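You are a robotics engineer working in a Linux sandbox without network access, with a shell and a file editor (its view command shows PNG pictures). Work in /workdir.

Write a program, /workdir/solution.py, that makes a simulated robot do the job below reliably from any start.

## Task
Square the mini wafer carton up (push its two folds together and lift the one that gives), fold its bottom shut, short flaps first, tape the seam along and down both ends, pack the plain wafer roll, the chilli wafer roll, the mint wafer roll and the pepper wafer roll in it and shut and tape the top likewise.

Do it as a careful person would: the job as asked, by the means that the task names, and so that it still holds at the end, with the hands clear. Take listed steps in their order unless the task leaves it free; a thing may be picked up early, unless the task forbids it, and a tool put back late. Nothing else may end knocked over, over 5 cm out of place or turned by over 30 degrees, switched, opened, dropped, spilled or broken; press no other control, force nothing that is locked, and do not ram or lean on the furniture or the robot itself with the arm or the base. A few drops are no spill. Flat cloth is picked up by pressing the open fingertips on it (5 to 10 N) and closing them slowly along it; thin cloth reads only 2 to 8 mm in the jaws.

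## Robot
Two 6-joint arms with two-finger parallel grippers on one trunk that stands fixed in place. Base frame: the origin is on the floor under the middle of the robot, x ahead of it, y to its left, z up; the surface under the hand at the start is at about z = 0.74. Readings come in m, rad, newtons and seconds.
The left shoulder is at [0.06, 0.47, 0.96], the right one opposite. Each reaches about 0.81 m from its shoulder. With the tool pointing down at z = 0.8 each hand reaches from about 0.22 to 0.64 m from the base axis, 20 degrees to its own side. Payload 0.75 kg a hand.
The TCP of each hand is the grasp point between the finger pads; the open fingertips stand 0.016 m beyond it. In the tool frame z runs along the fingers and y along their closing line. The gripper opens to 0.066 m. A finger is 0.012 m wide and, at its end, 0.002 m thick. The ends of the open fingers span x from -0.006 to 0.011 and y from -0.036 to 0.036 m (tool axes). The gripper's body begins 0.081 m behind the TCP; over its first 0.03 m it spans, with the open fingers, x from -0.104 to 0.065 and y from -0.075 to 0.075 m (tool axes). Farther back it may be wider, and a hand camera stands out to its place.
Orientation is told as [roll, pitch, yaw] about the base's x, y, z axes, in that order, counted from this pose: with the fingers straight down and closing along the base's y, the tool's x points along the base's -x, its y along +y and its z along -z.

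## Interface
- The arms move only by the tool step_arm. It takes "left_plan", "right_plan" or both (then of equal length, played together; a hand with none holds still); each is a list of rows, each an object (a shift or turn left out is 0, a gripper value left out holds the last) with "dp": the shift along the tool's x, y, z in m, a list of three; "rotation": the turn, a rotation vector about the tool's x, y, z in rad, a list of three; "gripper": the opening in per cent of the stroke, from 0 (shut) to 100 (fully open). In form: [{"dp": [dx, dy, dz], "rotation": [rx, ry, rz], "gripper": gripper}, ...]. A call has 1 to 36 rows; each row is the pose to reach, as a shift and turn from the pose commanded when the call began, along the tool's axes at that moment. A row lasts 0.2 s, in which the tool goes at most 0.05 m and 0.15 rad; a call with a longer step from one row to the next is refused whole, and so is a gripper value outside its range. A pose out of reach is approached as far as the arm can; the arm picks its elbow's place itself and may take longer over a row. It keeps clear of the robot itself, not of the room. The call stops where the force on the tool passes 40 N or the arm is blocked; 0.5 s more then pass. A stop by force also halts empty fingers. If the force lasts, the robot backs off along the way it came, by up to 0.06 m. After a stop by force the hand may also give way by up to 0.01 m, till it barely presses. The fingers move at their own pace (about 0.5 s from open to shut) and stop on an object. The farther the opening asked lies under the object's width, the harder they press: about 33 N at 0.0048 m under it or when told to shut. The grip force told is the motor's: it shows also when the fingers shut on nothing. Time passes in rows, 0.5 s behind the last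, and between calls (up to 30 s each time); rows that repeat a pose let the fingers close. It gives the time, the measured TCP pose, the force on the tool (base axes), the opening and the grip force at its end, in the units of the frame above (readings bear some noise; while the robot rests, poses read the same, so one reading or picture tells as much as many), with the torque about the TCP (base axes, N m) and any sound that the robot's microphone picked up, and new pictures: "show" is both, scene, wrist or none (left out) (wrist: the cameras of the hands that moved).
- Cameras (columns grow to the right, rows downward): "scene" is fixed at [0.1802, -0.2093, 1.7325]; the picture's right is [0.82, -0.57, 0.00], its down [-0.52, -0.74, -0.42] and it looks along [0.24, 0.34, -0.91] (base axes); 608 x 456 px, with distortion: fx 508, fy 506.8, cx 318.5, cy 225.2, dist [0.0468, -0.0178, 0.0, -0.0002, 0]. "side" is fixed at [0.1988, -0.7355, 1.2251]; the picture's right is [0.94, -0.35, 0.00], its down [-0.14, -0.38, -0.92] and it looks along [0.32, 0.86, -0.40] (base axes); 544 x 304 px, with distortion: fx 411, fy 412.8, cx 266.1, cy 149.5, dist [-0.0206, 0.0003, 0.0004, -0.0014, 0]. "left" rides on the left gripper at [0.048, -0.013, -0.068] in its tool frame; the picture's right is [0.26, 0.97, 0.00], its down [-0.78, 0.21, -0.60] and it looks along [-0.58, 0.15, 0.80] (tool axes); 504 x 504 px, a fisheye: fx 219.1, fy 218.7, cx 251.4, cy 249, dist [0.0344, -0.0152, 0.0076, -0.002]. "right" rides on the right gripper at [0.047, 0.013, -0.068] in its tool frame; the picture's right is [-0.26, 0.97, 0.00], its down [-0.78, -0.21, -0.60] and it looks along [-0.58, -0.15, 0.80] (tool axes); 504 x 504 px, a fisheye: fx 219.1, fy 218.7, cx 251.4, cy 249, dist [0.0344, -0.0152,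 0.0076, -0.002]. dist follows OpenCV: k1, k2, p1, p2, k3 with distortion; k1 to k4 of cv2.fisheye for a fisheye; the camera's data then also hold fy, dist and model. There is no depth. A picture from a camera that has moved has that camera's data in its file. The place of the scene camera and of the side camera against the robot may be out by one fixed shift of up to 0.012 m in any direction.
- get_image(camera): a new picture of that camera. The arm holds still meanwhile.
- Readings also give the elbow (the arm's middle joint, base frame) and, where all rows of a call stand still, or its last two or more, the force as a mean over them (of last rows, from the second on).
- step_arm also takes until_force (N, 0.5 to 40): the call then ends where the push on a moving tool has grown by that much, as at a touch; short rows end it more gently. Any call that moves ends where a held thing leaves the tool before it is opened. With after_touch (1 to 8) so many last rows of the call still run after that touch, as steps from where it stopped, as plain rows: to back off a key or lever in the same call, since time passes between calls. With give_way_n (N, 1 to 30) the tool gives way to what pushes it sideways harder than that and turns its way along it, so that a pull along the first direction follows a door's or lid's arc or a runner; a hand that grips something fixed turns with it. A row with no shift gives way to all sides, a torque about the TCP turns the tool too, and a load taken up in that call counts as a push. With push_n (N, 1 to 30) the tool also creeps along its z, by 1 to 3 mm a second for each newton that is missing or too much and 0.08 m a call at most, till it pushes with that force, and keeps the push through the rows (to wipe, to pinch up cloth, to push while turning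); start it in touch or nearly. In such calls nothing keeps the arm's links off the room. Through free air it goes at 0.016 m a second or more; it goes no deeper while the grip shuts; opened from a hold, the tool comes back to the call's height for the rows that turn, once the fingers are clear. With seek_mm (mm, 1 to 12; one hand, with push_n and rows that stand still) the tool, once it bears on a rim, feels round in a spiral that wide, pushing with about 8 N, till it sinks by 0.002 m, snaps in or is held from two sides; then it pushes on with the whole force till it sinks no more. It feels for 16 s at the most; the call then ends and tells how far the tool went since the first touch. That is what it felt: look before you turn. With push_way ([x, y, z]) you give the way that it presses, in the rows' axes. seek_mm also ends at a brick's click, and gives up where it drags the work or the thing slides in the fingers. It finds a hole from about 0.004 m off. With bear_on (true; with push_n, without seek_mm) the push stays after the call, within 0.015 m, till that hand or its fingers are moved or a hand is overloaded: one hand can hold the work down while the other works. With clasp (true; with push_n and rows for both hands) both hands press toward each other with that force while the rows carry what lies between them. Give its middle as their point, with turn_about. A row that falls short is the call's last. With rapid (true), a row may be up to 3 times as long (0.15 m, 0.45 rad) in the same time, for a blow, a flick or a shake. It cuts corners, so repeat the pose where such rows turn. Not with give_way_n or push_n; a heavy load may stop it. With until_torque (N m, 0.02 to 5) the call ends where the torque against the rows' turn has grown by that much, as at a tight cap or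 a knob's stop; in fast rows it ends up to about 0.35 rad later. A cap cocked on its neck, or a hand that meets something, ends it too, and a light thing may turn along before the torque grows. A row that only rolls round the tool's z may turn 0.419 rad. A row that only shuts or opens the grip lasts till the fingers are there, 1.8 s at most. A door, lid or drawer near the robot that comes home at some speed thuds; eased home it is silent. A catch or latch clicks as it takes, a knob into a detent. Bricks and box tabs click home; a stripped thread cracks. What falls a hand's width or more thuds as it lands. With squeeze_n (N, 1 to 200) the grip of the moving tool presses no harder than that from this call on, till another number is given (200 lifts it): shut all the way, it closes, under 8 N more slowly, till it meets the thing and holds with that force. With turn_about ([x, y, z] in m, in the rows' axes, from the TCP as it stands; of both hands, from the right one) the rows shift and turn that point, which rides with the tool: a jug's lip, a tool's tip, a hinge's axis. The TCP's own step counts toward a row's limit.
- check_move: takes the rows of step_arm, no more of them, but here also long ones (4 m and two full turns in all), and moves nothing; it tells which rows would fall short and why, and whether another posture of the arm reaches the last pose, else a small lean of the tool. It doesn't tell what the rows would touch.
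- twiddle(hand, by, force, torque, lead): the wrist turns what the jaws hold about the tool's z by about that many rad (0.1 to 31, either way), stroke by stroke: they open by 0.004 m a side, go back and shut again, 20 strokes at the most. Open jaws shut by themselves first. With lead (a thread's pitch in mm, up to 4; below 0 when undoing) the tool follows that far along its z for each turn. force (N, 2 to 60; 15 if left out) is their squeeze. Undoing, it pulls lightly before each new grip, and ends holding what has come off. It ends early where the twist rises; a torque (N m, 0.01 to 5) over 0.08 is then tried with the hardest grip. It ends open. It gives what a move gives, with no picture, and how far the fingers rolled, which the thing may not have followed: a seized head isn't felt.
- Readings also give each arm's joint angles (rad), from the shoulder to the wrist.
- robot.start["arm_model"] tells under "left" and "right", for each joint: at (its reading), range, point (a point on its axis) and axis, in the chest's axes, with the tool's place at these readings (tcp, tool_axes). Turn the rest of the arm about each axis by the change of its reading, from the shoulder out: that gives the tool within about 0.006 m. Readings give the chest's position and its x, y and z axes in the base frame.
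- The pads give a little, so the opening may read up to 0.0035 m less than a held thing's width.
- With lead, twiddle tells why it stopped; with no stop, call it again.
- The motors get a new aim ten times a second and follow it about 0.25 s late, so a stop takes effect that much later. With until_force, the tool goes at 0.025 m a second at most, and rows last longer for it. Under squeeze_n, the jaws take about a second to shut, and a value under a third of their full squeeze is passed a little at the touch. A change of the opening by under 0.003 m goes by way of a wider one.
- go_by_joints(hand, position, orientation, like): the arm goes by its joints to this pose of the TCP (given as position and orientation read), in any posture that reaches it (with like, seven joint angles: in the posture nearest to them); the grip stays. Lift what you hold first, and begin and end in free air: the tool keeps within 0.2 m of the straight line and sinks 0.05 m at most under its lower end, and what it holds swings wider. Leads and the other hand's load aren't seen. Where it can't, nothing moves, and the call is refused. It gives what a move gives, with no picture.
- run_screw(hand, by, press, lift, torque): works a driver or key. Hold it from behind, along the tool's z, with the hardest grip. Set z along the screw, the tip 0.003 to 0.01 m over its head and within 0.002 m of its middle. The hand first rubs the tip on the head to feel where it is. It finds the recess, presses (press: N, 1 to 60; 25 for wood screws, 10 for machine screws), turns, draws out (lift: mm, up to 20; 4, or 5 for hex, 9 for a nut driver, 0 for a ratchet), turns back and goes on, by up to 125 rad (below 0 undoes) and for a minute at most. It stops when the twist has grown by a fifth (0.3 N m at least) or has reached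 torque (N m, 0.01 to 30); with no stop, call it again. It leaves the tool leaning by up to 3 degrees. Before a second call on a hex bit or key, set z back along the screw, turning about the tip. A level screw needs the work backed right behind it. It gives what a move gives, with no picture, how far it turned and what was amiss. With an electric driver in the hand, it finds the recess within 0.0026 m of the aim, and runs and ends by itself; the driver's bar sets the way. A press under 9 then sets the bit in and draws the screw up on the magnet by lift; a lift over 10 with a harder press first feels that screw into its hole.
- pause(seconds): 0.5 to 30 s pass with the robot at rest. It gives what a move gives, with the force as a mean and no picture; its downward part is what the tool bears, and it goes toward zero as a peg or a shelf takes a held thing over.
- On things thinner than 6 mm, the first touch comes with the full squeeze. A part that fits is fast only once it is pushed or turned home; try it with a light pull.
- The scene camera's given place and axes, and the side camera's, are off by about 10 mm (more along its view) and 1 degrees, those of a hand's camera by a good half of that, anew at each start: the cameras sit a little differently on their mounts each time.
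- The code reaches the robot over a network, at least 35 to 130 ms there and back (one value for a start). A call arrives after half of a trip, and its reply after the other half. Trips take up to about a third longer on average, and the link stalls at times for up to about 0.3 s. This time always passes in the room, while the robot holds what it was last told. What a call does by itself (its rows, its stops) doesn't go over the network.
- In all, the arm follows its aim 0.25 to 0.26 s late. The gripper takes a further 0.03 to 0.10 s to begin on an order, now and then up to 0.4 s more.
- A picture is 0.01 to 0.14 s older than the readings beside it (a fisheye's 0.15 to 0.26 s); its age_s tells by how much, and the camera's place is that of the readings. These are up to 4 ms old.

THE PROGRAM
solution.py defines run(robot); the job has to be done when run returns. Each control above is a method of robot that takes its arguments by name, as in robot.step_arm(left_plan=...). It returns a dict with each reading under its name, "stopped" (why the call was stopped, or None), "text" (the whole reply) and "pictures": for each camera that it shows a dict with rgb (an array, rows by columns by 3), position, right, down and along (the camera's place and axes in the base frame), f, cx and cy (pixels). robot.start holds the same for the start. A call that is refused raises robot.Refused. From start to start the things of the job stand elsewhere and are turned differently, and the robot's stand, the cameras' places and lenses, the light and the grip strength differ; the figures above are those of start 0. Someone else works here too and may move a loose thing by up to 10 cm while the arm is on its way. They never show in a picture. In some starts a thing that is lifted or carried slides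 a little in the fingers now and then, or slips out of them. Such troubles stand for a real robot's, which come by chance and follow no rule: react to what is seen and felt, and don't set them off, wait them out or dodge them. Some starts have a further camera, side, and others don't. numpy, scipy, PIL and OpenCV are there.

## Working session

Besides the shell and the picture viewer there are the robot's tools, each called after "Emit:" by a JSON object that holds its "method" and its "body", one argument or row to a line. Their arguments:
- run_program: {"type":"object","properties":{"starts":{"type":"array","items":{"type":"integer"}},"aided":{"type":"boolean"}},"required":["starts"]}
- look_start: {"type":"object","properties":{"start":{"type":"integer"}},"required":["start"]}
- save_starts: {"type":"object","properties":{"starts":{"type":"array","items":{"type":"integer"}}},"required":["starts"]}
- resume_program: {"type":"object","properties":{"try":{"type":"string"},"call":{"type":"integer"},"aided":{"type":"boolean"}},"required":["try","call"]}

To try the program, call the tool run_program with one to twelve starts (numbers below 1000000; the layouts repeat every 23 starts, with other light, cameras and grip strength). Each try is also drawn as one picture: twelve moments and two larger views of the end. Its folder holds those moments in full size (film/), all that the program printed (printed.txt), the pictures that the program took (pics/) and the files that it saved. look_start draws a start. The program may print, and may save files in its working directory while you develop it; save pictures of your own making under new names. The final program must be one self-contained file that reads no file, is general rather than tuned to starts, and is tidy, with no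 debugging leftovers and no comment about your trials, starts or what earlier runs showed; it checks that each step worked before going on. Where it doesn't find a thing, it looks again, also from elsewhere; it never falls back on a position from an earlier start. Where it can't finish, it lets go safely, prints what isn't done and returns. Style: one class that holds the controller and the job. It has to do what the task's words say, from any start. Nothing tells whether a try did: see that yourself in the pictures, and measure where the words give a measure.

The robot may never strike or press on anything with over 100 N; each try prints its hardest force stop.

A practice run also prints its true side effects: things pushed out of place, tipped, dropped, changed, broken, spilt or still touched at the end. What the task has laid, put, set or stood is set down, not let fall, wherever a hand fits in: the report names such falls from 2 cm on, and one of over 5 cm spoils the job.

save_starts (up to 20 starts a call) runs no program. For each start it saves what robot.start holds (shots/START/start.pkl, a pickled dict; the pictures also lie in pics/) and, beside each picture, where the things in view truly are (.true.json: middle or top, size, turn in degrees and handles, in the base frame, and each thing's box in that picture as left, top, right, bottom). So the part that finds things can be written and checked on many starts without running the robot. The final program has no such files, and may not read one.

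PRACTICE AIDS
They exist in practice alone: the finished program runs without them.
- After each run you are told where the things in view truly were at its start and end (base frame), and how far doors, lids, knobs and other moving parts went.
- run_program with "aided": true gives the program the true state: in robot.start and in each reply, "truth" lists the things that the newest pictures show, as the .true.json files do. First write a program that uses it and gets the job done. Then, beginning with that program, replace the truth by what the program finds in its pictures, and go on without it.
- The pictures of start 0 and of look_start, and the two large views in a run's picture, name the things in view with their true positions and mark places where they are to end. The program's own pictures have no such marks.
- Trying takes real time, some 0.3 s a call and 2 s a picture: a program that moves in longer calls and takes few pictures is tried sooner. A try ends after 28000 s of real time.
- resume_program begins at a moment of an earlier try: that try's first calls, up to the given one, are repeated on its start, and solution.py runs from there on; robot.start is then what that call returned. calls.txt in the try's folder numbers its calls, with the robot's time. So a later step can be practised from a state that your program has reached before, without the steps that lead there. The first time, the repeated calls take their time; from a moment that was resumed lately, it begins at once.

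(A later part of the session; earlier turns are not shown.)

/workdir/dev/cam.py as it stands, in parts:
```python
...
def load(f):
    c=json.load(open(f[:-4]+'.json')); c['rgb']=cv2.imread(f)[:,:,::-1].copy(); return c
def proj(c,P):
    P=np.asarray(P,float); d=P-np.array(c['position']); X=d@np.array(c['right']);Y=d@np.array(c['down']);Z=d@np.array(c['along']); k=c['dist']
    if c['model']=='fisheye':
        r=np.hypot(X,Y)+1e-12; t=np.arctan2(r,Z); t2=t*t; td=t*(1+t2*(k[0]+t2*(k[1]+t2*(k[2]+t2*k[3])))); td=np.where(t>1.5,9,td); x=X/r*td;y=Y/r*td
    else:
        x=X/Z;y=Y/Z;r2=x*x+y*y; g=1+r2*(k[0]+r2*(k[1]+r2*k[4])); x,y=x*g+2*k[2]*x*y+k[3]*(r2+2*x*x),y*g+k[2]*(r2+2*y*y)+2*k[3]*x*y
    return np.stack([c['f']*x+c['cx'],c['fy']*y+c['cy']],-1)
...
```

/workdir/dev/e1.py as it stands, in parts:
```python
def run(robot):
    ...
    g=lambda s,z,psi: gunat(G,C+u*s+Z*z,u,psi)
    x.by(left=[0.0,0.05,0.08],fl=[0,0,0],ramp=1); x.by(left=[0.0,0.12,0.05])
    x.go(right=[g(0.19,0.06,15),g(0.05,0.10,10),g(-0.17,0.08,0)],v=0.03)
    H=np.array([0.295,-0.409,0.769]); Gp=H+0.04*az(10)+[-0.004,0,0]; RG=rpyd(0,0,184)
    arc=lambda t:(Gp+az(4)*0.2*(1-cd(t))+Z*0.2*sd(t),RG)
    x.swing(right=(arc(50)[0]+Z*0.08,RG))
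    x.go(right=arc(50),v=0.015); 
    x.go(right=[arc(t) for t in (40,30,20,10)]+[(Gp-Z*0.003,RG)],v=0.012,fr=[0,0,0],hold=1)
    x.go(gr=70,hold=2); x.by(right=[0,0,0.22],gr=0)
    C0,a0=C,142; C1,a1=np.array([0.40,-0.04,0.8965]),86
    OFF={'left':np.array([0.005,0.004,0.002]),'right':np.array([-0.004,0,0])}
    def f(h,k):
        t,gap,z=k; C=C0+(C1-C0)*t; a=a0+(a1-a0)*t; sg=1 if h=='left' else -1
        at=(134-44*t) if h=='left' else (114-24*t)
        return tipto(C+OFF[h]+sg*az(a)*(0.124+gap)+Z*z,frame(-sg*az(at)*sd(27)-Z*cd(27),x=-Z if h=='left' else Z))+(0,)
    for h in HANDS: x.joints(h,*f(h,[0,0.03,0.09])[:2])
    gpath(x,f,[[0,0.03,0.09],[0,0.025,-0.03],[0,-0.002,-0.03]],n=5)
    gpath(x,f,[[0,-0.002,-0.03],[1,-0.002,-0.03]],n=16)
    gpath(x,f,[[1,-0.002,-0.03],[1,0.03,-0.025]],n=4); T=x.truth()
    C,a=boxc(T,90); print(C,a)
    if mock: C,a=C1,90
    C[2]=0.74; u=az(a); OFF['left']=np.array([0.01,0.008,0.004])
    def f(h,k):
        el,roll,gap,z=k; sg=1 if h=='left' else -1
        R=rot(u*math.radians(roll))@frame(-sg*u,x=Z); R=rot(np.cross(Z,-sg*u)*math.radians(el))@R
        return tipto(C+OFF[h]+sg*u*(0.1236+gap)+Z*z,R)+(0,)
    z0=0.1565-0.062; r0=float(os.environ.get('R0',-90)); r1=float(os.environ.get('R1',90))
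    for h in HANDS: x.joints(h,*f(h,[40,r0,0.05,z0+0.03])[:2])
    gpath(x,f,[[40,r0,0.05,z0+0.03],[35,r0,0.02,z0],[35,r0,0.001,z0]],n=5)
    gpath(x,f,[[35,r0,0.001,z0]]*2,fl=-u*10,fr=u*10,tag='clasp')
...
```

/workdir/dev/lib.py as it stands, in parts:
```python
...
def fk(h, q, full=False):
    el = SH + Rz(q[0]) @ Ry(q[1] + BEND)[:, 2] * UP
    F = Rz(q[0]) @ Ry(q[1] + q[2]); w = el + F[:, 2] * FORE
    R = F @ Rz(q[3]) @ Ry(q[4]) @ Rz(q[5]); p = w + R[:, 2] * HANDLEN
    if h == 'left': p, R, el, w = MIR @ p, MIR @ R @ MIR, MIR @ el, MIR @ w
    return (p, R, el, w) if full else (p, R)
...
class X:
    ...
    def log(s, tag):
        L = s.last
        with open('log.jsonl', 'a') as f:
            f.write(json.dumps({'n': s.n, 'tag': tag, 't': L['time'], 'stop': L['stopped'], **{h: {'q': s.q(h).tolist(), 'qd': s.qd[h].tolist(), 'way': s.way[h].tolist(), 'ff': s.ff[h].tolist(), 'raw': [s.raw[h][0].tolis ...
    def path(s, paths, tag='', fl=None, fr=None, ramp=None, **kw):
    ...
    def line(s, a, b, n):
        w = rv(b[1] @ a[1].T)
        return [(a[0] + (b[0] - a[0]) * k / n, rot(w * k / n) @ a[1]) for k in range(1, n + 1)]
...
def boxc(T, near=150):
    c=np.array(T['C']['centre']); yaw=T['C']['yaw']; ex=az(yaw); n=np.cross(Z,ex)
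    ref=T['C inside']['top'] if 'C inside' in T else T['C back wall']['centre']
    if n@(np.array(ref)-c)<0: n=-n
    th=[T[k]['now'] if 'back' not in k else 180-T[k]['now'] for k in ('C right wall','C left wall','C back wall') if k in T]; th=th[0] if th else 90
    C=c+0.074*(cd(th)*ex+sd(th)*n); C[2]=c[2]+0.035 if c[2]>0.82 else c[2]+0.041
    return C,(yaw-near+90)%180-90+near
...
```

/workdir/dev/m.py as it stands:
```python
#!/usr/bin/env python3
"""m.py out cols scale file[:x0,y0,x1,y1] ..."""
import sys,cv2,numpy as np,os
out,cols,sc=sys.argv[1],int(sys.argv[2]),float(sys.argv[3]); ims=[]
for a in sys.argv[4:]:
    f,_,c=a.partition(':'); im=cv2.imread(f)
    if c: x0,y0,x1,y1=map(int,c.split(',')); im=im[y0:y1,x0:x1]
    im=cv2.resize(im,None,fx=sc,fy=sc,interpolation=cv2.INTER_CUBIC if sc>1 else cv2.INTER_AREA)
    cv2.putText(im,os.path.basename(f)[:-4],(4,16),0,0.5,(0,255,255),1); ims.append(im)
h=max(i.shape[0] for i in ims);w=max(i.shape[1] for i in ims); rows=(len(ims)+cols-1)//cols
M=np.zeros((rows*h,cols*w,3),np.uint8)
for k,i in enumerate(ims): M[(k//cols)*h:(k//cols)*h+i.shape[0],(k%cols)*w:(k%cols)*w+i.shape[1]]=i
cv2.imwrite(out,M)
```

```bash
cd /workdir && python dev/m.py /tmp/a.png 2 1.0 start0/pics/000_scene.png start0/pics/000_side.png start0/pics/000_left.png start0/pics/000_right.png; for n in 019 020 022 024; do echo == $n; sed -n '/^def run/,/^BLOB/p' runs/${n}_start15/solution.py | grep -v ^BLOB; done
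```

```text
== 019
def run(robot):
    x = X(robot)
    xc=0.365; gl,gr=0.003,0.017
    L=lambda y,z=0.74: poke(xc,y,-24,gl,z); Rr=lambda y,z=0.74: poke(xc,y,25,gr,z)
    x.joints('left',*L(0.175,0.85)); x.joints('right',*Rr(-0.255,0.85))
    x.go(left=L(0.172,0.76), right=Rr(-0.252,0.76), gl=gl/0.066*100, gr=gr/0.066*100, hold=1)
    x.go(left=L(0.172,0.737), right=Rr(-0.252,0.737), v=0.006, hold=2, tag='down')
    x.go(left=L(0.150,0.739), right=Rr(-0.230,0.739), v=0.005, hold=2, tag='in')
    x.truth(cams=('side',)); x.pic('right','left')
    for F in (10,18,25):
        x.go(left=(None,None),right=(None,None),fl=[0,-F,0],fr=[0,F,0],rows=4,hold=3,tag=f'F{F}'); x.truth(cams=('side',))
    for k in range(2):
        x.by(right=[0,0.002,0.012], v=0.004, hold=2, tag='lift'); T=x.truth(cams=('side',))
== 020
def run(robot):
    x = X(robot); resume(x,BLOB)
    for k in range(3):
        x.by(right=[0,0.001,0.010], v=0.004, hold=2, tag='lift'); T=x.truth(cams=('side',))

== 022
def run(robot):
    x = X(robot); resume(x,BLOB)
    xc=0.365
    def P(th,yo): return np.array([xc,yo-0.24-0.145*cd(th),0.7436+0.145*sd(th)])
    def Rr(th,yo,t=25): p=P(th,yo); return tipto(p-tool(t)[:,1]*0.009,tool(t))
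    def dirn(th): return unit([0,0.24+0.145*cd(th),-0.145*sd(th)])
    yo=0.151
    x.go(left=poke(xc,yo,-24,0.0,0.741),right=[Rr(t,yo) for t in (20,30,40,50)],v=0.015,fl=[0,-10,-1],fr=dirn(50)*10,gl=0,tag='50')
    yo=0.06; xc=0.465
    x.go(left=[poke(xc-0.04,0.08,-24,0.0,0.741),poke(xc,yo,-42,0.0,0.741)],right=[Rr(50,0.08),Rr(50,yo)],v=0.015,w=0.07,tag='shift')
    x.go(right=[Rr(t,yo) for t in (60,70,80,86)],v=0.015,fl=[0,-10,-1],fr=dirn(88)*11,tag='88')
    x.go(right=(None,None),fr=[0,8,-22],rows=3,tag='press')
    x.go(left=[poke(xc,yo+0.03,-42,0,0.76),poke(xc,yo+0.13,-42,0,0.85)],fl=[0,0,0],ramp=1,tag='away')
    x.go(right=[Rr(t,yo) for t in (95,105,115,125,132)],v=0.015,fr=[0,2,-12],hold=1,tag='135')
    x.go(right=[Rr(t,yo) for t in (125,115,105,95,80)],v=0.02,fr=[0,0,0],ramp=1,tag='85')
    x.by(right=[0,-0.06,0.06],tag='off'); T=x.truth(cams=('side','scene'))
    B=np.array(T['C back wall']['centre']); yaw=T['C']['yaw']+90; f=np.array([cd(yaw),sd(yaw),0]); l=np.cross(Z,f)
    RP=frame(f*cd(8)-Z*sd(8),x=-l); G=B-f*0.072
    x.go(right=(G-f*0.09+Z*0.1-l*0.1,None),gr=70)
    x.swing(right=(G-f*0.08+Z*0.012,RP),tag='pre'); x.pic('right')
    x.go(right=(G,RP),v=0.02,tag='in'); x.go(gr=0,hold=2,tag='pinch'); x.truth(cams=('side',))
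    x.by(right=[0,0,0.07],tag='up')
    W=np.array([0.38,-0.03,0.74])
    RS=frame(-Z,x=-EY)
    x.go(right=(W+[0.074,0,0.072+0.081+0.03+0.06],Ry(math.radians(-12))@RS),tag='turn'); x.truth(cams=('side',))

== 024
def run(robot):
    x = X(robot); resume(x,BLOB)
    RS=frame(-Z,x=-EY)
    x.joints('right',[0.44,-0.07,0.96],RS); x.joints('left',[0.38,0.2,1.0],tool(-50))
    x.go(right=([0.44,-0.07,0.922],RS),v=0.015,hold=1,tag='set'); x.go(gr=60,hold=1); x.by(right=[0,0,0.08]); T=x.truth()
    C,yaw=boxpose(T); print(C,yaw)
    def tip(s,al,r=0.05,off=0.006): 
        d=np.array([0,-s*sd(al),cd(al)]); n=np.array([0,s*cd(al),sd(al)])
        return tipto(np.array([C[0],C[1]+s*0.12,0.889])+d*r+n*off,tool(-s*50))
    x.swing(right=([0.38,-0.22,1.02],tool(50)),gr=0)
    x.go(left=tip(1,-25),right=tip(-1,-25),gl=0,tag='pre')
    for a0,a1 in ((0,45),(45,90),(90,115)):
        A=np.linspace(a0,a1,4)
        x.go(left=[tip(1,a) for a in A],right=[tip(-1,a) for a in A],v=0.015,hold=2,tag=f'{a1}'); x.truth(cams=('side',))
    x.pic('scene')
    x.by(left=[0,0.05,0.12],right=[0,-0.05,0.12],tag='off'); x.truth()
```

View /tmp/a.png

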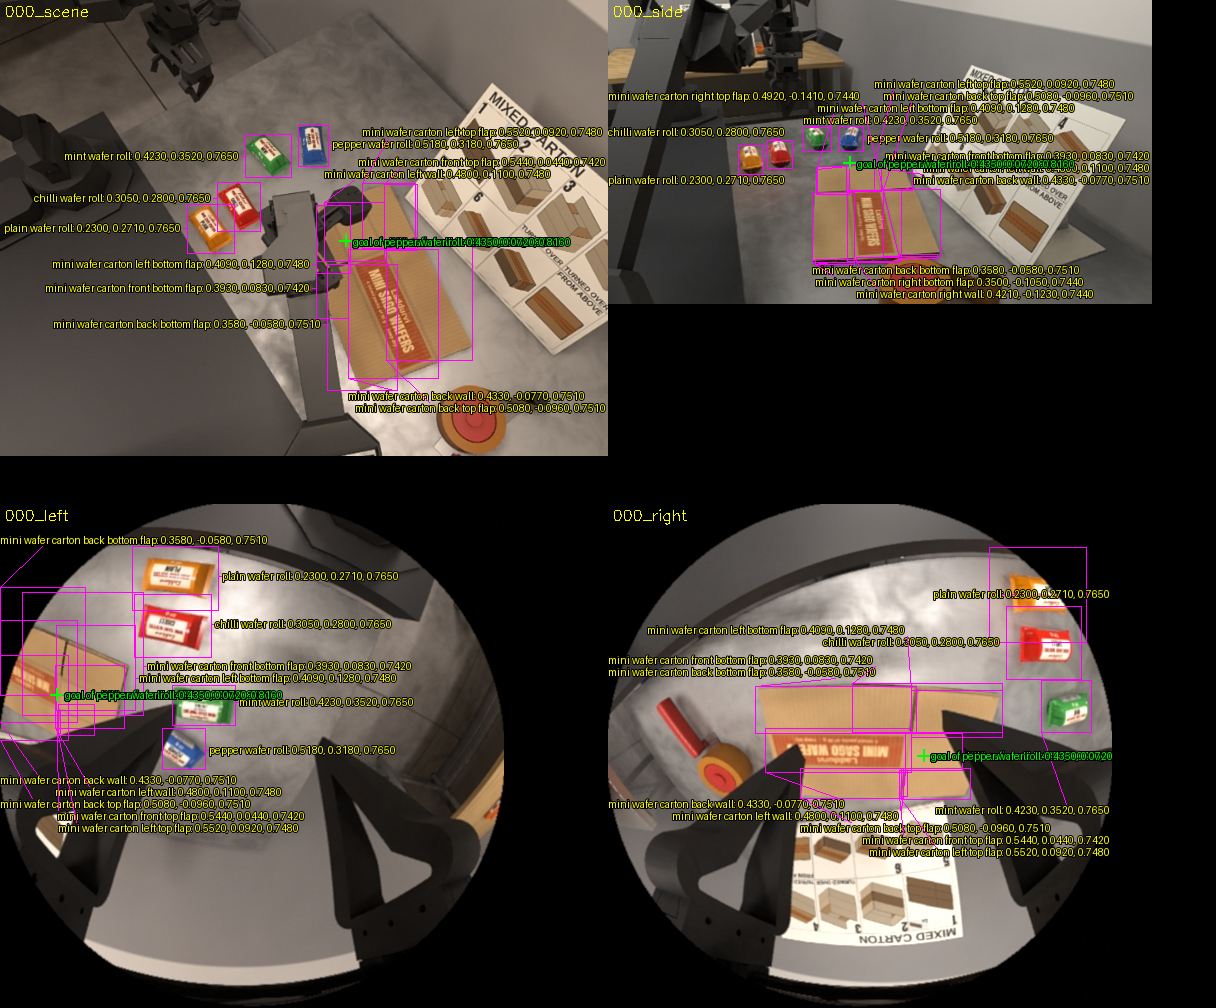

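```bash
cd /workdir && python - <<'E'
s=open('dev/e1.py').read()
s=s.replace("    C,a=boxc(T,90); print(C,a)\n    if mock: C,a=C1,90\n","    C,a=(C1.copy(),90) if mock else boxc(T,90); print(C,a)\n")
open('dev/e1.py','w').write(s)
E
for r in "-90 90" "0 180" "-180 0" "90 -90" "180 0" "45 225" "-135 45" "-45 135" "90 270"; do set -- $r; echo $r $(R0=$1 R1=$2 python dev/mk.py dev/e1.py 59 148 | tail -1 | cut -c1-200); done
```

```text
-90 90 dry run ok
0 180 DRY FAIL RuntimeError('reach roll2 left row 3/12 p=[0.41 0.1083 0.9073] q=[0.4438 0.5374 1.9504 1.8009 1.1368 3.0589] from [0.4438 0.5374 1.9504 1.8009 1.1368 2.9541]') 36
-180 0 dry run ok
90 -90 dry run ok
180 0 DRY FAIL RuntimeError('reach roll0 right row 5/12 p=[ 0.396 -0.1803 0.9033] q=[ 0.2739 0.4742 2.1101 1.6919 1.2489 -3.0986] from [ 0.2739 0.4742 2.1101 1.6919 1.2489 -2.9939]') 36
45 225 DRY FAIL RuntimeError('reach roll1 left row 6/12 p=[0.41 0.1083 0.9073] q=[0.4438 0.5374 1.9504 1.8009 1.1368 3.1112] from [0.4438 0.5374 1.9504 1.8009 1.1368 3.0065]') 36
-135 45 dry run ok
-45 135 dry run ok
90 270 DRY FAIL RuntimeError('reach roll0 left row 8/12 p=[0.41 0.1083 0.9073] q=[0.4438 0.5374 1.9504 1.8009 1.1368 3.0589] from [0.4438 0.5374 1.9504 1.8009 1.1368 2.9541]') 36
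```

```bash
cd /workdir && python dev/mk.py dev/e1.py 59 148
```

```text
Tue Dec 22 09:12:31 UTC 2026
/workdir/runs/059_start15 148 147 away None
dry run ok
```

Emit:
{"method": "resume_program", "body": {
  "try": "runs/059_start15",
  "call": 148,
  "aided": true
}}

```text
start 15: the program crashed; ended at 277 s after 16 calls; force stops 0; side effects: tape gun is still touched; picture: runs/060_start15/film.png
truly, at the start (base frame, m): mini wafer carton middle [0.365, 0.032, 0.742], turned -90.0 degrees; plain wafer roll middle [0.25, 0.27, 0.765], turned -88.0 degrees; mini wafer carton inside top [0.33, 0.032, 0.816], turned -90.0 degrees; chilli wafer roll middle [0.336, 0.262, 0.765], turned -93.0 degrees; mint wafer roll middle [0.422, 0.27, 0.765], turned -89.0 degrees; pepper wafer roll middle [0.508, 0.262, 0.765], turned -92.0 degrees; mini wafer carton front bottom flap middle [0.287, 0.032, 0.742], turned to 0.0 degrees (shut 90.0, open 0.0); mini wafer carton back bottom flap middle [0.287, -0.112, 0.751], turned to 0.0 degrees (shut 90.0, open 0.0); mini wafer carton left bottom flap middle [0.291, 0.08, 0.748], turned to 0.0 degrees (shut 90.0, open 0.0); mini wafer carton back wall middle [0.365, -0.112, 0.751], turned to 178.0 degrees (shut 90.0, open 0.0); mini wafer carton left wall middle [0.365, 0.08, 0.748], turned to 2.0 degrees (shut 90.0, open 0.0); mini wafer carton front top flap middle [0.443, 0.032, 0.742], turned to 0.0 degrees (shut 90.0, open 0.0); mini wafer carton back top flap middle [0.443, -0.112, 0.751], turned to 0.0 degrees (shut 90.0, open 0.0); mini wafer carton left top flap middle [0.439, 0.08, 0.748], turned to 0.0 degrees (shut 90.0, open 0.0)
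truly, at the end (base frame, m): mini wafer carton middle [0.489, 0.094, 0.854], turned -81.0 degrees; plain wafer roll middle [0.25, 0.27, 0.765], turned -88.0 degrees; mini wafer carton inside top [0.562, 0.106, 0.889], turned -81.0 degrees; chilli wafer roll middle [0.336, 0.262, 0.765], turned -93.0 degrees; mint wafer roll middle [0.422, 0.27, 0.765], turned -89.0 degrees; pepper wafer roll middle [0.513, 0.275, 0.765], turned -80.0 degrees; mini wafer carton left wall middle [0.542, 0.226, 0.854], turned to 89.6 degrees (shut 90.0, open 0.0); red tape gun middle [0.363, -0.135, 0.856], turned 93.0 degrees; mini wafer carton left bottom flap middle [0.548, 0.189, 0.891], turned to 89.9 degrees (shut 90.0, open 0.0); mini wafer carton left top flap middle [0.542, 0.226, 0.78], turned to 0.4 degrees (shut 90.0, open 0.0); mini wafer carton front bottom flap middle [0.525, 0.1, 0.895], turned to 90.1 degrees (shut 90.0, open 0.0); mini wafer carton front top flap middle [0.488, 0.094, 0.776], turned to -1.2 degrees (shut 90.0, open 0.0); mini wafer carton back bottom flap middle [0.599, 0.111, 0.894], turned to 90.2 degrees (shut 90.0, open 0.0); mini wafer carton back wall middle [0.635, 0.117, 0.854], turned to 90.4 degrees (shut 90.0, open 0.0); mini wafer carton back top flap middle [0.634, 0.117, 0.776], turned to 1.7 degrees (shut 90.0, open 0.0); mini wafer carton right bottom flap middle [0.576, 0.022, 0.891], turned to 89.9 degrees (shut 90.0, open 0.0)
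truly, parts that move: mini wafer carton front bottom flap turns from 90 (shut) to 0 (open) degrees: 0 at the start, 0 to 90.2 on the way, 90.1 at the end; mini wafer carton back bottom flap turns from 90 (shut) to 0 (open) degrees: 0 at the start, 0 to 90.3 on the way, 90.2 at the end; mini wafer carton left bottom flap turns from 90 (shut) to 0 (open) degrees: 0 at the start, 0 to 90 on the way, 89.9 at the end; mini wafer carton back wall turns from 90 (shut) to 0 (open) degrees: 178 at the start, 90.4 to 178 on the way, 90.4 at the end; mini wafer carton left wall turns from 90 (shut) to 0 (open) degrees: 2 at the start, 2 to 89.6 on the way, 89.6 at the end; mini wafer carton front top flap turns from 90 (shut) to 0 (open) degrees: 0 at the start, -1.2 to 0 on the way, -1.2 at the end; mini wafer carton back top flap turns from 90 (shut) to 0 (open) degrees: 0 at the start, 0 to 2.4 on the way, 1.7 at the end; mini wafer carton left top flap turns from 90 (shut) to 0 (open) degrees: 0 at the start, 0 to 0.4 on the way, 0.4 at the end
#163  walls r/b/l ?/90.4/89.6 bottom f/b/l/r 90.1/90.2/89.9/89.9 top f/b/l/r -0.6/1.6/0.4/? | C [0.472, 0.054, 0.854] yaw -67.0 tilt 90
[0.5403 0.0824 0.889 ] 113.0
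Traceback (most recent call last):
  File "solution.py", line 278, in run
    for h in HANDS: x.joints(h,*f(h,[40,r0,0.05,z0+0.03])[:2])
                    ~~~~~~~~^^^^^^^^^^^^^^^^^^^^^^^^^^^^^^^^^^
  File "solution.py", line 160, in joints
    q = ik(h, p, R, flip=flip); way = np.sign(q - s.q(h)); raw = fk(h, q + lag(q, way))
                                              ~~^~~~~~~~
TypeError: unsupported operand type(s) for -: 'NoneType' and 'float'
```

View /workdir/runs/060_start15/film.png

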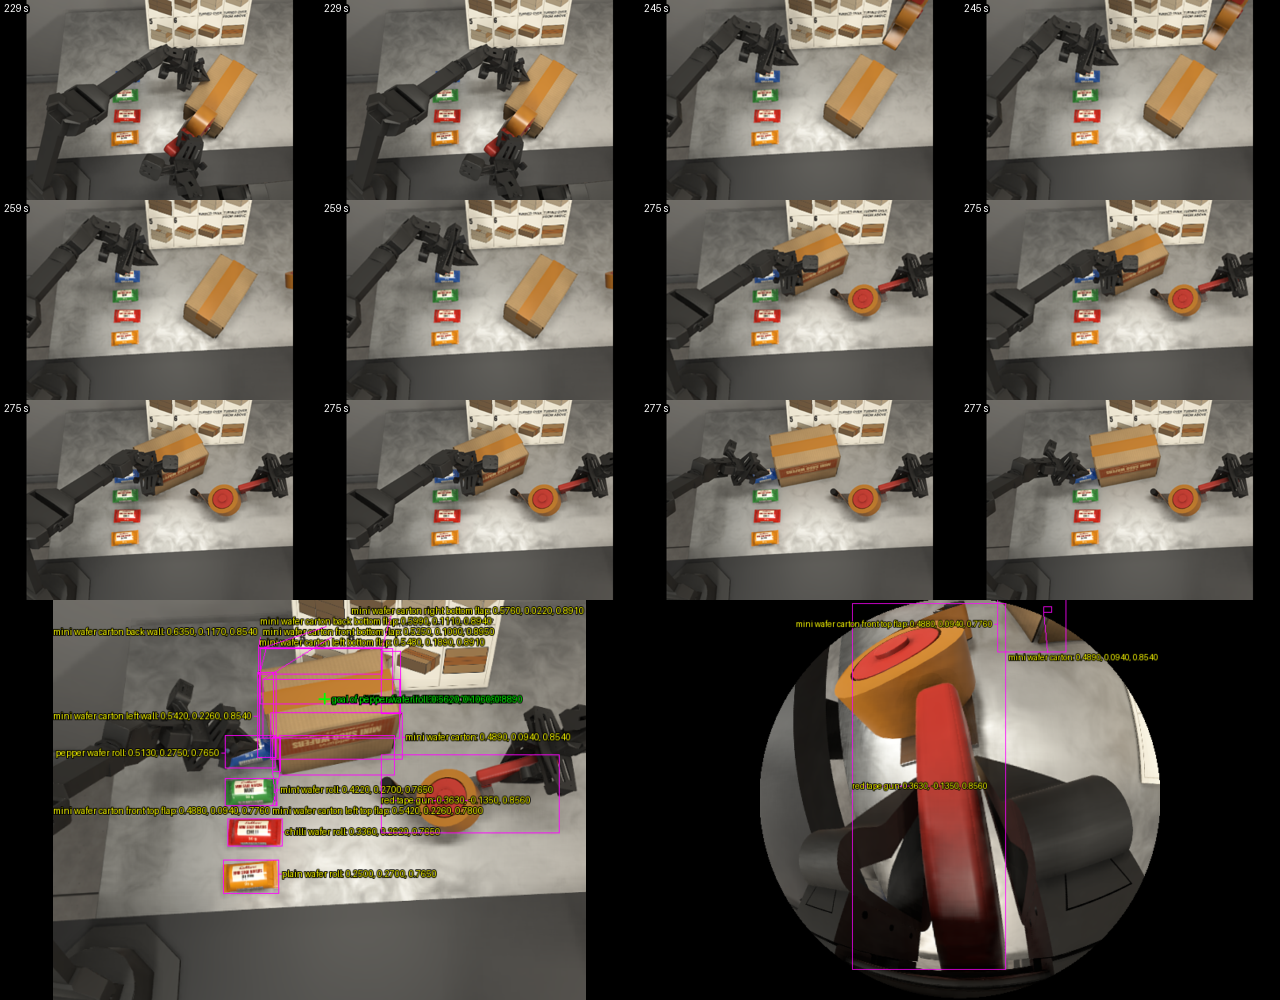

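```bash
cd /workdir && cat runs/060_start15/calls.txt | tail -20 | cut -c1-200; ls runs/060_start15 runs/060_start15/film; tail -3 runs/059_start15/printed.txt; for n in 045 050 057 058 059; do echo == $n; sed -n '/^def run/,/^BLOB/p' runs/${n}_start15/solution.py | grep -v ^BLOB; done
```

```text
145 234.2 s step_arm
146 234.3 s get_image
147 237.6 s step_arm
148 237.7 s get_image
149 239.3 s step_arm
150 240.9 s step_arm
151 245.2 s step_arm
152 249.7 s step_arm
153 251.5 s step_arm
154 255.5 s step_arm
155 256.9 s step_arm
156 259.4 s step_arm
157 261.5 s go_by_joints
158 265.6 s go_by_joints
159 268.6 s step_arm
160 272.9 s step_arm
161 274.7 s step_arm
162 274.8 s get_image
163 274.9 s get_image
164 276.7 s go_by_joints
runs/060_start15:
calls.txt
film
film.png
log.jsonl
pics
printed.txt
solution.py
truth.jsonl

runs/060_start15/film:
00_229s.png
01_229s.png
02_245s.png
03_245s.png
04_259s.png
05_259s.png
06_275s.png
07_275s.png
08_275s.png
09_275s.png
10_277s.png
11_277s.png
   roller s,l,z [ 214.   10. -100.] psi 33 lat 2 twist -6.2 M [0.2, 0.11, -0.07]
#147 away |r 174,87,1092 e=-2,2,-4 eR=0,0,0 F=0,-1,-6 g=23.2/22
   roller s,l,z [234.   1. -13.] psi 15 lat -0 twist -5.0 M [0.13, 0.07, -0.04]
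== 045
def run(robot):
    x = X(robot); resume(x,BLOB); mock=x.r.__class__.__name__=='Mock'
    C0,a0=np.array([0.387,-0.063,0.889]),84; C1,a1=np.array([0.37,-0.10,0.889]),149
    OFF={'left':np.array([0.01,0.008,0.004]),'right':np.array([-0.004,0,0])}
    def f(h,k):
        t,gap,z=k; C=C0+(C1-C0)*t; a=a0+(a1-a0)*t; sg=1 if h=='left' else -1
        at=(84+50*t) if h=='left' else (84+30*t)
        return tipto(C+OFF[h]+sg*az(a)*(0.124+gap)+Z*z,frame(-sg*az(at)*sd(27)-Z*cd(27),x=-Z if h=='left' else Z))+(0,)
    x.joints('left',*f('left',[0,0.0,0.11])[:2])
    gpath(x,f,[[0,0.0,0.11],[0,0.03,0.09],[0,0.025,-0.02],[0,-0.001,-0.02]],n=5)
    gpath(x,f,[[0,-0.001,-0.02],[1,-0.001,-0.02]],n=16)
    gpath(x,f,[[1,-0.001,-0.02],[1,0.02,-0.015],[1,0.02,0.1]],n=4); T=x.truth()
    C,a=boxc(T,140); print(C,a)
    if mock: C,a=C1,145
    C[2]=0.8965; u=az(a); r=0.015; W=Z*3.4; w=az(a-90)
    H=np.array([0.295,-0.409,0.769]); G=H+0.04*az(10)+[-0.004,0,0]; RG=rpyd(0,0,184)
    x.joints('right',G+Z*0.14,RG)
    x.go(right=(G-Z*0.005,RG),v=0.02,gr=100,hold=2); x.go(gr=0,hold=3,tag='grip')
    x.go(right=[(G+az(4)*0.2*(1-cd(t))+Z*0.2*sd(t),RG) for t in (10,20,30,40,50)],v=0.015,fr=W,hold=1)
    x.by(right=[0,0,0.08],hold=1)
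    gam=51; A=np.array([cd(gam),0,sd(gam)]); B=np.array([0,-1.,0]); GG=(0.198*A-0.03*B,np.column_stack([A,B,np.cross(A,B)]))
    x.swing(right=gunat(GG,C-u*0.18+Z*0.06,u,0),hold=2,tag='hang')
    if not mock: print(gunmeas(x,'side',C,u))
    RL=frame(-u*sd(35)-Z*cd(35),x=-Z); P=C+u*0.04-Z*0.0075
    x.joints("left",*tipto(P+Z*0.12,RL)); x.go(left=tipto(P+Z*0.06,RL),gl=100,hold=1); x.pic('left')
    x.go(left=tipto(P+Z*0.008,RL),v=0.008,fl=[0,0,-14],hold=2,tag='hold'); x.truth(); x.pic('left')

== 050
def run(robot):
    x = X(robot); resume(x,BLOB); mock=x.r.__class__.__name__=='Mock'
    C,a=np.array([0.373,-0.094,0.8965]),142; u=az(a); r=0.015; W=Z*3.4; w=az(a-90)
    H=np.array([0.295,-0.409,0.769]); G=H+0.04*az(10)+[-0.004,0,0]; RG=rpyd(0,0,184)
    arc=lambda t:(G+az(4)*0.2*(1-cd(t))+Z*0.2*sd(t),RG)
    x.swing(right=(arc(50)[0]+Z*0.08,RG))
    x.go(right=arc(50),v=0.015); 
    x.go(right=[arc(t) for t in (40,30,20,10)]+[(G-Z*0.003,RG)],v=0.012,fr=[0,0,0],hold=1,tag='down')
    x.go(gr=70,hold=2); x.by(right=[0,0,0.12]); guntruth(x,('side','right'))
    x.joints('right',C-u*0.18+Z*0.02,frame(u*sd(20)-Z*cd(20),x=-Z)); x.pic('right')

== 057
def run(robot):
    x = X(robot); resume(x,BLOB); mock=x.r.__class__.__name__=='Mock'
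    C,a=np.array([0.378,-0.0835,0.8965]),142; u=az(a); r=0.015; W=Z*3.4; w=az(a-90)
    G=(np.array([0.1354,0.0276,0.1509]),np.array([[0.6268,-0.0018,0.7792],[-0.0028,-1,0],[0.7791,-0.0022,-0.6268]]))
    m=(lambda: G) if mock else lambda: gunmeas(x,'side',C,u)
    def g(s,z,psi,roll=0):
        p,R=gunat(G,C+u*s+Z*z,u,psi); return p,R@Rz(math.radians(roll))
    e=0.1236
    p,R=x.cmd['left']; tip=p+R[:,2]*0.016
    x.go(right=[g(-e-r-0.03,0.03,-10),g(-e-r-0.015,-0.038,-10)],v=0.015,hold=1); G=m()
    z=-0.038
    for roll in (0,6,11,15):
        x.go(right=g(-e-r,z,-10,roll),fr=W+u*5,v=0.005,w=0.04,hold=1,tag=f'roll{roll}'); z+=0.002
        if 'rip' in x.last['text']: break
    x.go(right=g(-e-r,-0.005,-10,roll),v=0.006,hold=1,tag='up'); m()
    x.go(right=g(-e-r-0.01,0.03,-10,0),fr=W,v=0.006,w=0.04,hold=1,tag='edge'); m()

== 058
def run(robot):
    x = X(robot); resume(x,BLOB); mock=x.r.__class__.__name__=='Mock'
    C,a=np.array([0.378,-0.0835,0.8965]),142; u=az(a); r=0.015; W=Z*3.4; w=az(a-90)
    G=(np.array([0.1354,0.0276,0.1509]),np.array([[0.6268,-0.0018,0.7792],[-0.0028,-1,0],[0.7791,-0.0022,-0.6268]]))
    m=(lambda: G) if mock else lambda: gunmeas(x,'side',C,u)
    def g(s,z,psi,roll=0):
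        p,R=gunat(G,C+u*s+Z*z,u,psi); return p,R@Rz(math.radians(roll))
    e=0.1236; G=m()
    x.go(right=g(-e+0.008,0.028,-10),v=0.008,hold=1)
    x.go(right=g(-e+0.008,r,-10),fr=W-Z*6,v=0.004,hold=1,tag='down'); m()
    x.go(right=g(-0.015,r,0),v=0.008,hold=1)
    x.by(left=Z*0.05+u*0.02,fl=[0,0,0],ramp=2)
    RL=frame(-az(80)*sd(50)-Z*cd(50),x=Z); P=C+w*0.058+u*0.0
    x.by(left=[0,0.08,0.03],gl=0)
    x.swing(left=tipto(P+Z*0.05+w*0.03+u*0.03,RL)); x.go(left=tipto(P+Z*0.02,RL)); x.go(left=tipto(P+Z*0.004,RL),v=0.008,fl=[0,0,-14],hold=1)
    x.go(right=[g(0.05,r,15),g(e-0.003,r,25,-2)],v=0.008,hold=1,tag='top4'); m()
    x.go(right=g(e+0.005,r+0.012,25),fr=W,v=0.008)
    x.go(right=[g(e+r+0.006,0.02,55),g(e+r+0.005,0.002,62)],v=0.008,hold=1,tag='out'); m()
    x.go(right=g(e+r,0.002,63,-8),fr=W-u*7,v=0.004,w=0.04,hold=1,tag='wall'); m()
    x.go(right=g(e+r,-0.055,63,-8),v=0.006,hold=1,tag='wall2'); m()
    for psi in (55,45,38,30):
        x.go(right=g(e+r,-0.055,psi,-8),v=0.006,w=0.05,hold=1,tag=f'psi{psi}'); m()
        if 'snap' in x.last['text']: break
    x.go(right=g(e+r+0.04,-0.05,psi),fr=W,v=0.006,hold=1,tag='away'); m()

== 059
def run(robot):
    x = X(robot); resume(x,BLOB); mock=x.r.__class__.__name__=='Mock'
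    C,a=np.array([0.375,-0.085,0.8965]),142; u=az(a); r=0.015; W=Z*3.4; w=az(a-90)
    G=(np.array([0.1354,0.0276,0.1509]),np.array([[0.6268,-0.0018,0.7792],[-0.0028,-1,0],[0.7791,-0.0022,-0.6268]]))
    m=(lambda: G) if mock else lambda: gunmeas(x,'side',C,u)
    def g(s,z,psi,roll=0):
        p,R=gunat(G,C+u*s+Z*z,u,psi); return p,R@Rz(math.radians(roll))
    e=0.1236
    for k,(P,f) in enumerate([(g(e+r,-0.075,45,-8),None),(g(e+r+0.03,-0.075,45),W),(g(e+r+0.06,-0.08,40),W),(g(e+r+0.09,-0.06,25),W),(g(e+r+0.09,0.02,15),W)]):
        x.go(right=P,fr=f,v=0.008,w=0.05,hold=1,tag=f'k{k}'); m()
        if 'snap' in x.last['text']: break
    x.go(right=g(e+r+0.08,0.0,20),fr=W,v=0.01,hold=1,tag='away'); m()
```

```bash
cd /workdir && sed -i 's/x.by(right=\[0,0,0.22\],gr=0)/x.by(right=[0,0,0.12]); x.by(right=[0,0,0.10],gr=0)/' dev/e1.py && python dev/mk.py dev/e1.py 59 148
```

```text
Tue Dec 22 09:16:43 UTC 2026
/workdir/runs/059_start15 148 147 away None
dry run ok
```

Emit:
{"method": "resume_program", "body": {
  "try": "runs/059_start15",
  "call": 148,
  "aided": true
}}

```text
start 15: the program ran to its end; ended at 296 s after 28 calls; force stops 0; side effects: mixed case right is still touched; mixed case left is still touched; picture: runs/061_start15/film.png
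truly, at the start (base frame, m): mini wafer carton middle [0.365, 0.032, 0.742], turned -90.0 degrees; plain wafer roll middle [0.25, 0.27, 0.765], turned -88.0 degrees; mini wafer carton inside top [0.33, 0.032, 0.816], turned -90.0 degrees; chilli wafer roll middle [0.336, 0.262, 0.765], turned -93.0 degrees; mint wafer roll middle [0.422, 0.27, 0.765], turned -89.0 degrees; pepper wafer roll middle [0.508, 0.262, 0.765], turned -92.0 degrees; mini wafer carton front bottom flap middle [0.287, 0.032, 0.742], turned to 0.0 degrees (shut 90.0, open 0.0); mini wafer carton back bottom flap middle [0.287, -0.112, 0.751], turned to 0.0 degrees (shut 90.0, open 0.0); mini wafer carton left bottom flap middle [0.291, 0.08, 0.748], turned to 0.0 degrees (shut 90.0, open 0.0); mini wafer carton back wall middle [0.365, -0.112, 0.751], turned to 178.0 degrees (shut 90.0, open 0.0); mini wafer carton left wall middle [0.365, 0.08, 0.748], turned to 2.0 degrees (shut 90.0, open 0.0); mini wafer carton front top flap middle [0.443, 0.032, 0.742], turned to 0.0 degrees (shut 90.0, open 0.0); mini wafer carton back top flap middle [0.443, -0.112, 0.751], turned to 0.0 degrees (shut 90.0, open 0.0); mini wafer carton left top flap middle [0.439, 0.08, 0.748], turned to 0.0 degrees (shut 90.0, open 0.0)
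truly, at the end (base frame, m): mini wafer carton middle [0.467, -0.035, 0.886], turned -90.0 degrees; plain wafer roll middle [0.25, 0.27, 0.765], turned -88.0 degrees; mini wafer carton inside top [0.394, -0.037, 0.849], turned -90.0 degrees; chilli wafer roll middle [0.336, 0.262, 0.765], turned -93.0 degrees; mint wafer roll middle [0.422, 0.27, 0.765], turned -89.0 degrees; pepper wafer roll middle [0.508, 0.262, 0.765], turned -92.0 degrees; mini wafer carton right wall middle [0.392, -0.157, 0.89], turned to 89.5 degrees (shut 90.0, open 0.0); mini wafer carton left wall middle [0.393, 0.086, 0.877], turned to 89.6 degrees (shut 90.0, open 0.0); mini wafer carton left top flap middle [0.391, 0.09, 0.95], turned to 0.4 degrees (shut 90.0, open 0.0); mini wafer carton right top flap middle [0.39, -0.153, 0.964], turned to -0.0 degrees (shut 90.0, open 0.0); mini wafer carton right bottom flap middle [0.393, -0.122, 0.852], turned to 89.8 degrees (shut 90.0, open 0.0); mini wafer carton left bottom flap middle [0.394, 0.047, 0.842], turned to 89.8 degrees (shut 90.0, open 0.0); mini wafer carton back bottom flap middle [0.356, -0.038, 0.842], turned to 90.1 degrees (shut 90.0, open 0.0); mini wafer carton front bottom flap middle [0.431, -0.037, 0.844], turned to 90.1 degrees (shut 90.0, open 0.0); mini wafer carton back wall middle [0.318, -0.035, 0.881], turned to 90.5 degrees (shut 90.0, open 0.0); mini wafer carton front top flap middle [0.465, -0.031, 0.963], turned to -0.3 degrees (shut 90.0, open 0.0)
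truly, parts that move: mini wafer carton front bottom flap turns from 90 (shut) to 0 (open) degrees: 0 at the start, 0 to 90.2 on the way, 90.1 at the end; mini wafer carton back bottom flap turns from 90 (shut) to 0 (open) degrees: 0 at the start, 0 to 90.3 on the way, 90.1 at the end; mini wafer carton left bottom flap turns from 90 (shut) to 0 (open) degrees: 0 at the start, 0 to 90 on the way, 89.8 at the end; mini wafer carton back wall turns from 90 (shut) to 0 (open) degrees: 178 at the start, 90.4 to 178 on the way, 90.5 at the end; mini wafer carton left wall turns from 90 (shut) to 0 (open) degrees: 2 at the start, 2 to 89.6 on the way, 89.6 at the end; mini wafer carton front top flap turns from 90 (shut) to 0 (open) degrees: 0 at the start, -0.3 to 0 on the way, -0.3 at the end; mini wafer carton back top flap turns from 90 (shut) to 0 (open) degrees: 0 at the start, 0 to 2.4 on the way, 1.3 at the end; mini wafer carton left top flap turns from 90 (shut) to 0 (open) degrees: 0 at the start, 0 to 0.4 on the way, 0.4 at the end
#164  walls r/b/l 89.5/90.5/89.5 bottom f/b/l/r 90.1/90.2/89.9/89.9 top f/b/l/r -0.3/1.3/0.4/? | C [0.32, -0.029, 0.854] yaw -93.0 tilt 90
[ 0.3939 -0.0335  0.889 ] 87.0
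#168 clasp |l 412,111,847 e=0,-1,-0 eR=0,0,0 F=-3,14,1 g=0.1/17 |r 385,-170,843 e=3,1,-1 eR=-0,-0,-0 F=-2,-12,0 g=0.0/18
#169 lift |l 409,113,906 e=-2,-2,-2 eR=1,-0,-0 F=1,8,0 g=0.1/17 |r 382,-172,903 e=-1,2,-0 eR=-0,0,0 F=0,-8,1 g=0.0/17
#170  walls r/b/l 89.5/90.5/89.6 bottom f/b/l/r 90.1/90.2/89.9/89.9 top f/b/l/r -0.3/1.3/0.4/? | C [0.317, -0.03, 0.92] yaw -92.0 tilt 90
#171 roll0 |l 408,113,904 e=-3,-1,-3 eR=0,0,-0 F=-0,11,0 g=0.1/17 |r 382,-173,903 e=-1,0,-0 eR=0,0,0 F=-2,-10,2 g=0.0/17
#172  walls r/b/l 89.5/90.5/89.6 bottom f/b/l/r 90.1/90.2/89.8/89.8 top f/b/l/r -0.3/?/0.4/-0 | C [0.369, -0.03, 0.975] yaw -92.0 tilt 150
#173 roll1 |l 408,114,904 e=-4,-1,-3 eR=0,1,-1 F=-0,10,0 g=0.1/17 |r 382,-173,903 e=-1,0,-0 eR=0,0,0 F=-1,-9,0 g=0.0/17
#174  walls r/b/l 89.5/90.5/89.6 bottom f/b/l/r 90.1/90.1/89.8/89.8 top f/b/l/r -0.3/?/0.4/-0 | C [0.444, -0.032, 0.958] yaw -92.0 tilt 151
#175 roll2 |l 407,113,904 e=-4,-2,-4 eR=0,1,-1 F=-0,8,-1 g=0.1/17 |r 381,-173,903 e=-1,1,-0 eR=0,0,0 F=-0,-6,2 g=0.0/18
#176  walls r/b/l 89.5/90.5/89.6 bottom f/b/l/r 90.1/90.1/89.8/89.8 top f/b/l/r -0.3/1.3/0.4/-0 | C [0.467, -0.035, 0.886] yaw -90.0 tilt 92
```

```bash
cd /workdir && cat dev/ov.py; ls runs/061_start15/pics | head -30; python dev/m.py /tmp/a.png 2 1.2 $(ls runs/061_start15/pics/*side.png | tail -4)
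```

```text
#!/usr/bin/env python3
"""ov.py run n pic[:crop] ... overlays the read fingers and true flap edges"""
import sys,json,glob; sys.path.insert(0,'/workdir/dev')
from cam import *; from lib import *
def state(run,n):
    L=[json.loads(l) for l in open(run+'/log.jsonl')]; e=[e for e in L if e['n']<=n][-1]
    T={}
    for l in open(run+'/truth.jsonl'):
        t=json.loads(l)
        if n<t['n']<=n+2: T.update(t['T'])
    return e,T
def draw(run,n,f,crop,sc=3):
    c=load(f); e,T=state(run,n); x0,y0,x1,y1=crop
    im=cv2.resize(c['rgb'][y0:y1,x0:x1,::-1],None,fx=sc,fy=sc,interpolation=cv2.INTER_CUBIC)
    pt=lambda P: tuple(int(v) for v in (proj(c,P)+0.5-[x0,y0])*sc)
    for h in HANDS:
        p,R=fk(h,np.array(e[h]['q'])); g=e[h]['g']
        for sg in (1,-1):
            cv2.line(im,pt(p+R@[0,sg*g/2,0.016]),pt(p+R@[0,sg*g/2,-0.03]),(0,255,0),1); cv2.circle(im,pt(p+R@[0,sg*g/2,0.016]),3,(0,255,0),1)
    for k,t in T.items():
        if 'flap' in k:
            pv=np.array(t['pivot']); ce=np.array(t['centre']); ax=unit(t['axis']); d=ce-pv; d-=ax*(d@ax); hw=0.117 if ('front' in k or 'back' in k) else 0.0695
            Q=[ce+a*ax*hw+b*unit(d)*0.036 for a,b in ((1,1),(1,-1),(-1,-1),(-1,1))]
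            if ce[2]>0.8:
                for i in range(4): cv2.line(im,pt(Q[i]),pt(Q[i-1]),(255,255,0),1)
    return im
if __name__=='__main__':
    ims=[]
    for a in sys.argv[1:]:
        r,n,f,cr=a.split(':'); run=glob.glob(f'/workdir/runs/{int(r):03d}_*')[0]
        ims.append(draw(run,int(n),f'{run}/pics/{f}.png',list(map(int,cr.split(',')))))
    h=max(i.shape[0] for i in ims); cv2.imwrite('/workdir/tmp/a.png',np.hstack([np.pad(i,((0,h-i.shape[0]),(0,0),(0,0))) for i in ims]))
196_side.json
196_side.png
213_scene.json
213_scene.png
214_side.json
214_side.png
220_side.json
220_side.png
222_side.json
222_side.png
225_side.json
225_side.png
227_side.json
227_side.png
```

View /tmp/a.png

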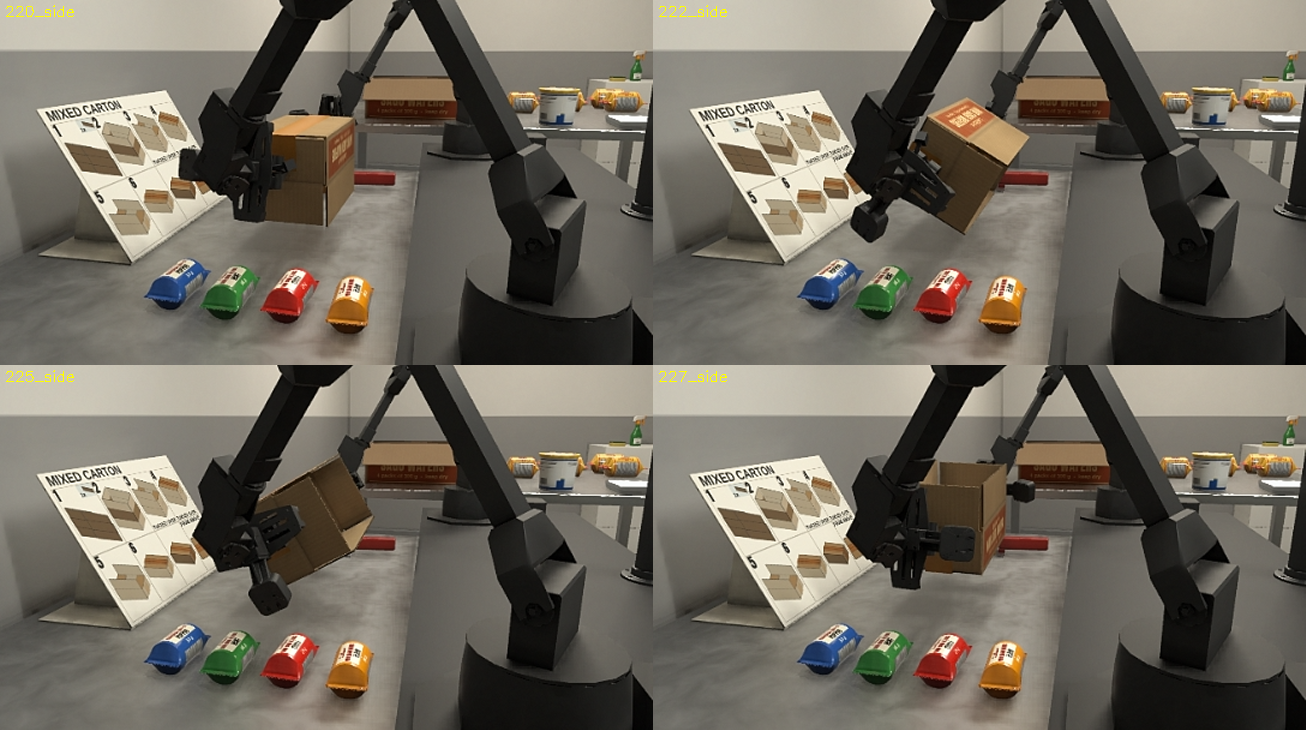

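```bash
cd /workdir && cat > /tmp/o.py <<'E'
import sys; sys.path.insert(0,'/workdir/dev')
from cam import *; from lib import *; import json
run='runs/061_start15'; L=[json.loads(l) for l in open(run+'/log.jsonl')]; ims=[]
for n,f in ((169,'220'),(171,'222'),(173,'225'),(175,'227')):
    e=[e for e in L if e['n']==n][0]; p,R=fk('left',np.array(e['left']['q'])); c=load(f'{run}/pics/{f}_side.png')
    x0,y0,x1,y1=140,80,290,220; sc=4
    im=cv2.resize(c['rgb'][y0:y1,x0:x1,::-1],None,fx=sc,fy=sc,interpolation=cv2.INTER_CUBIC); im=(255*(im/255.)**0.55).astype(np.uint8)
    pt=lambda P: tuple(int(v) for v in (proj(c,p+R@P)+0.5-[x0,y0])*sc)
    for Q,col in (([[-0.03,-0.075,-0.081],[0.03,-0.075,-0.081],[0.03,0.075,-0.081],[-0.03,0.075,-0.081]],(0,255,0)),([[-0.104,-0.022,-0.096],[-0.104,0.022,-0.096],[-0.063,0.022,-0.113],[-0.063,-0.022,-0.113]],(255,255,0)),([[0.065,-0.026,-0.081],[0.065,0.0,-0.081],[0.048,-0.013,-0.068]],(0,0,255))):
        for i in range(len(Q)): cv2.line(im,pt(np.array(Q[i])),pt(np.array(Q[i-1])),col,1)
    ims.append(im)
cv2.imwrite('/tmp/a.png',np.vstack([np.hstack(ims[:2]),np.hstack(ims[2:])]))
E
python /tmp/o.py
```

```text
(no output)
```

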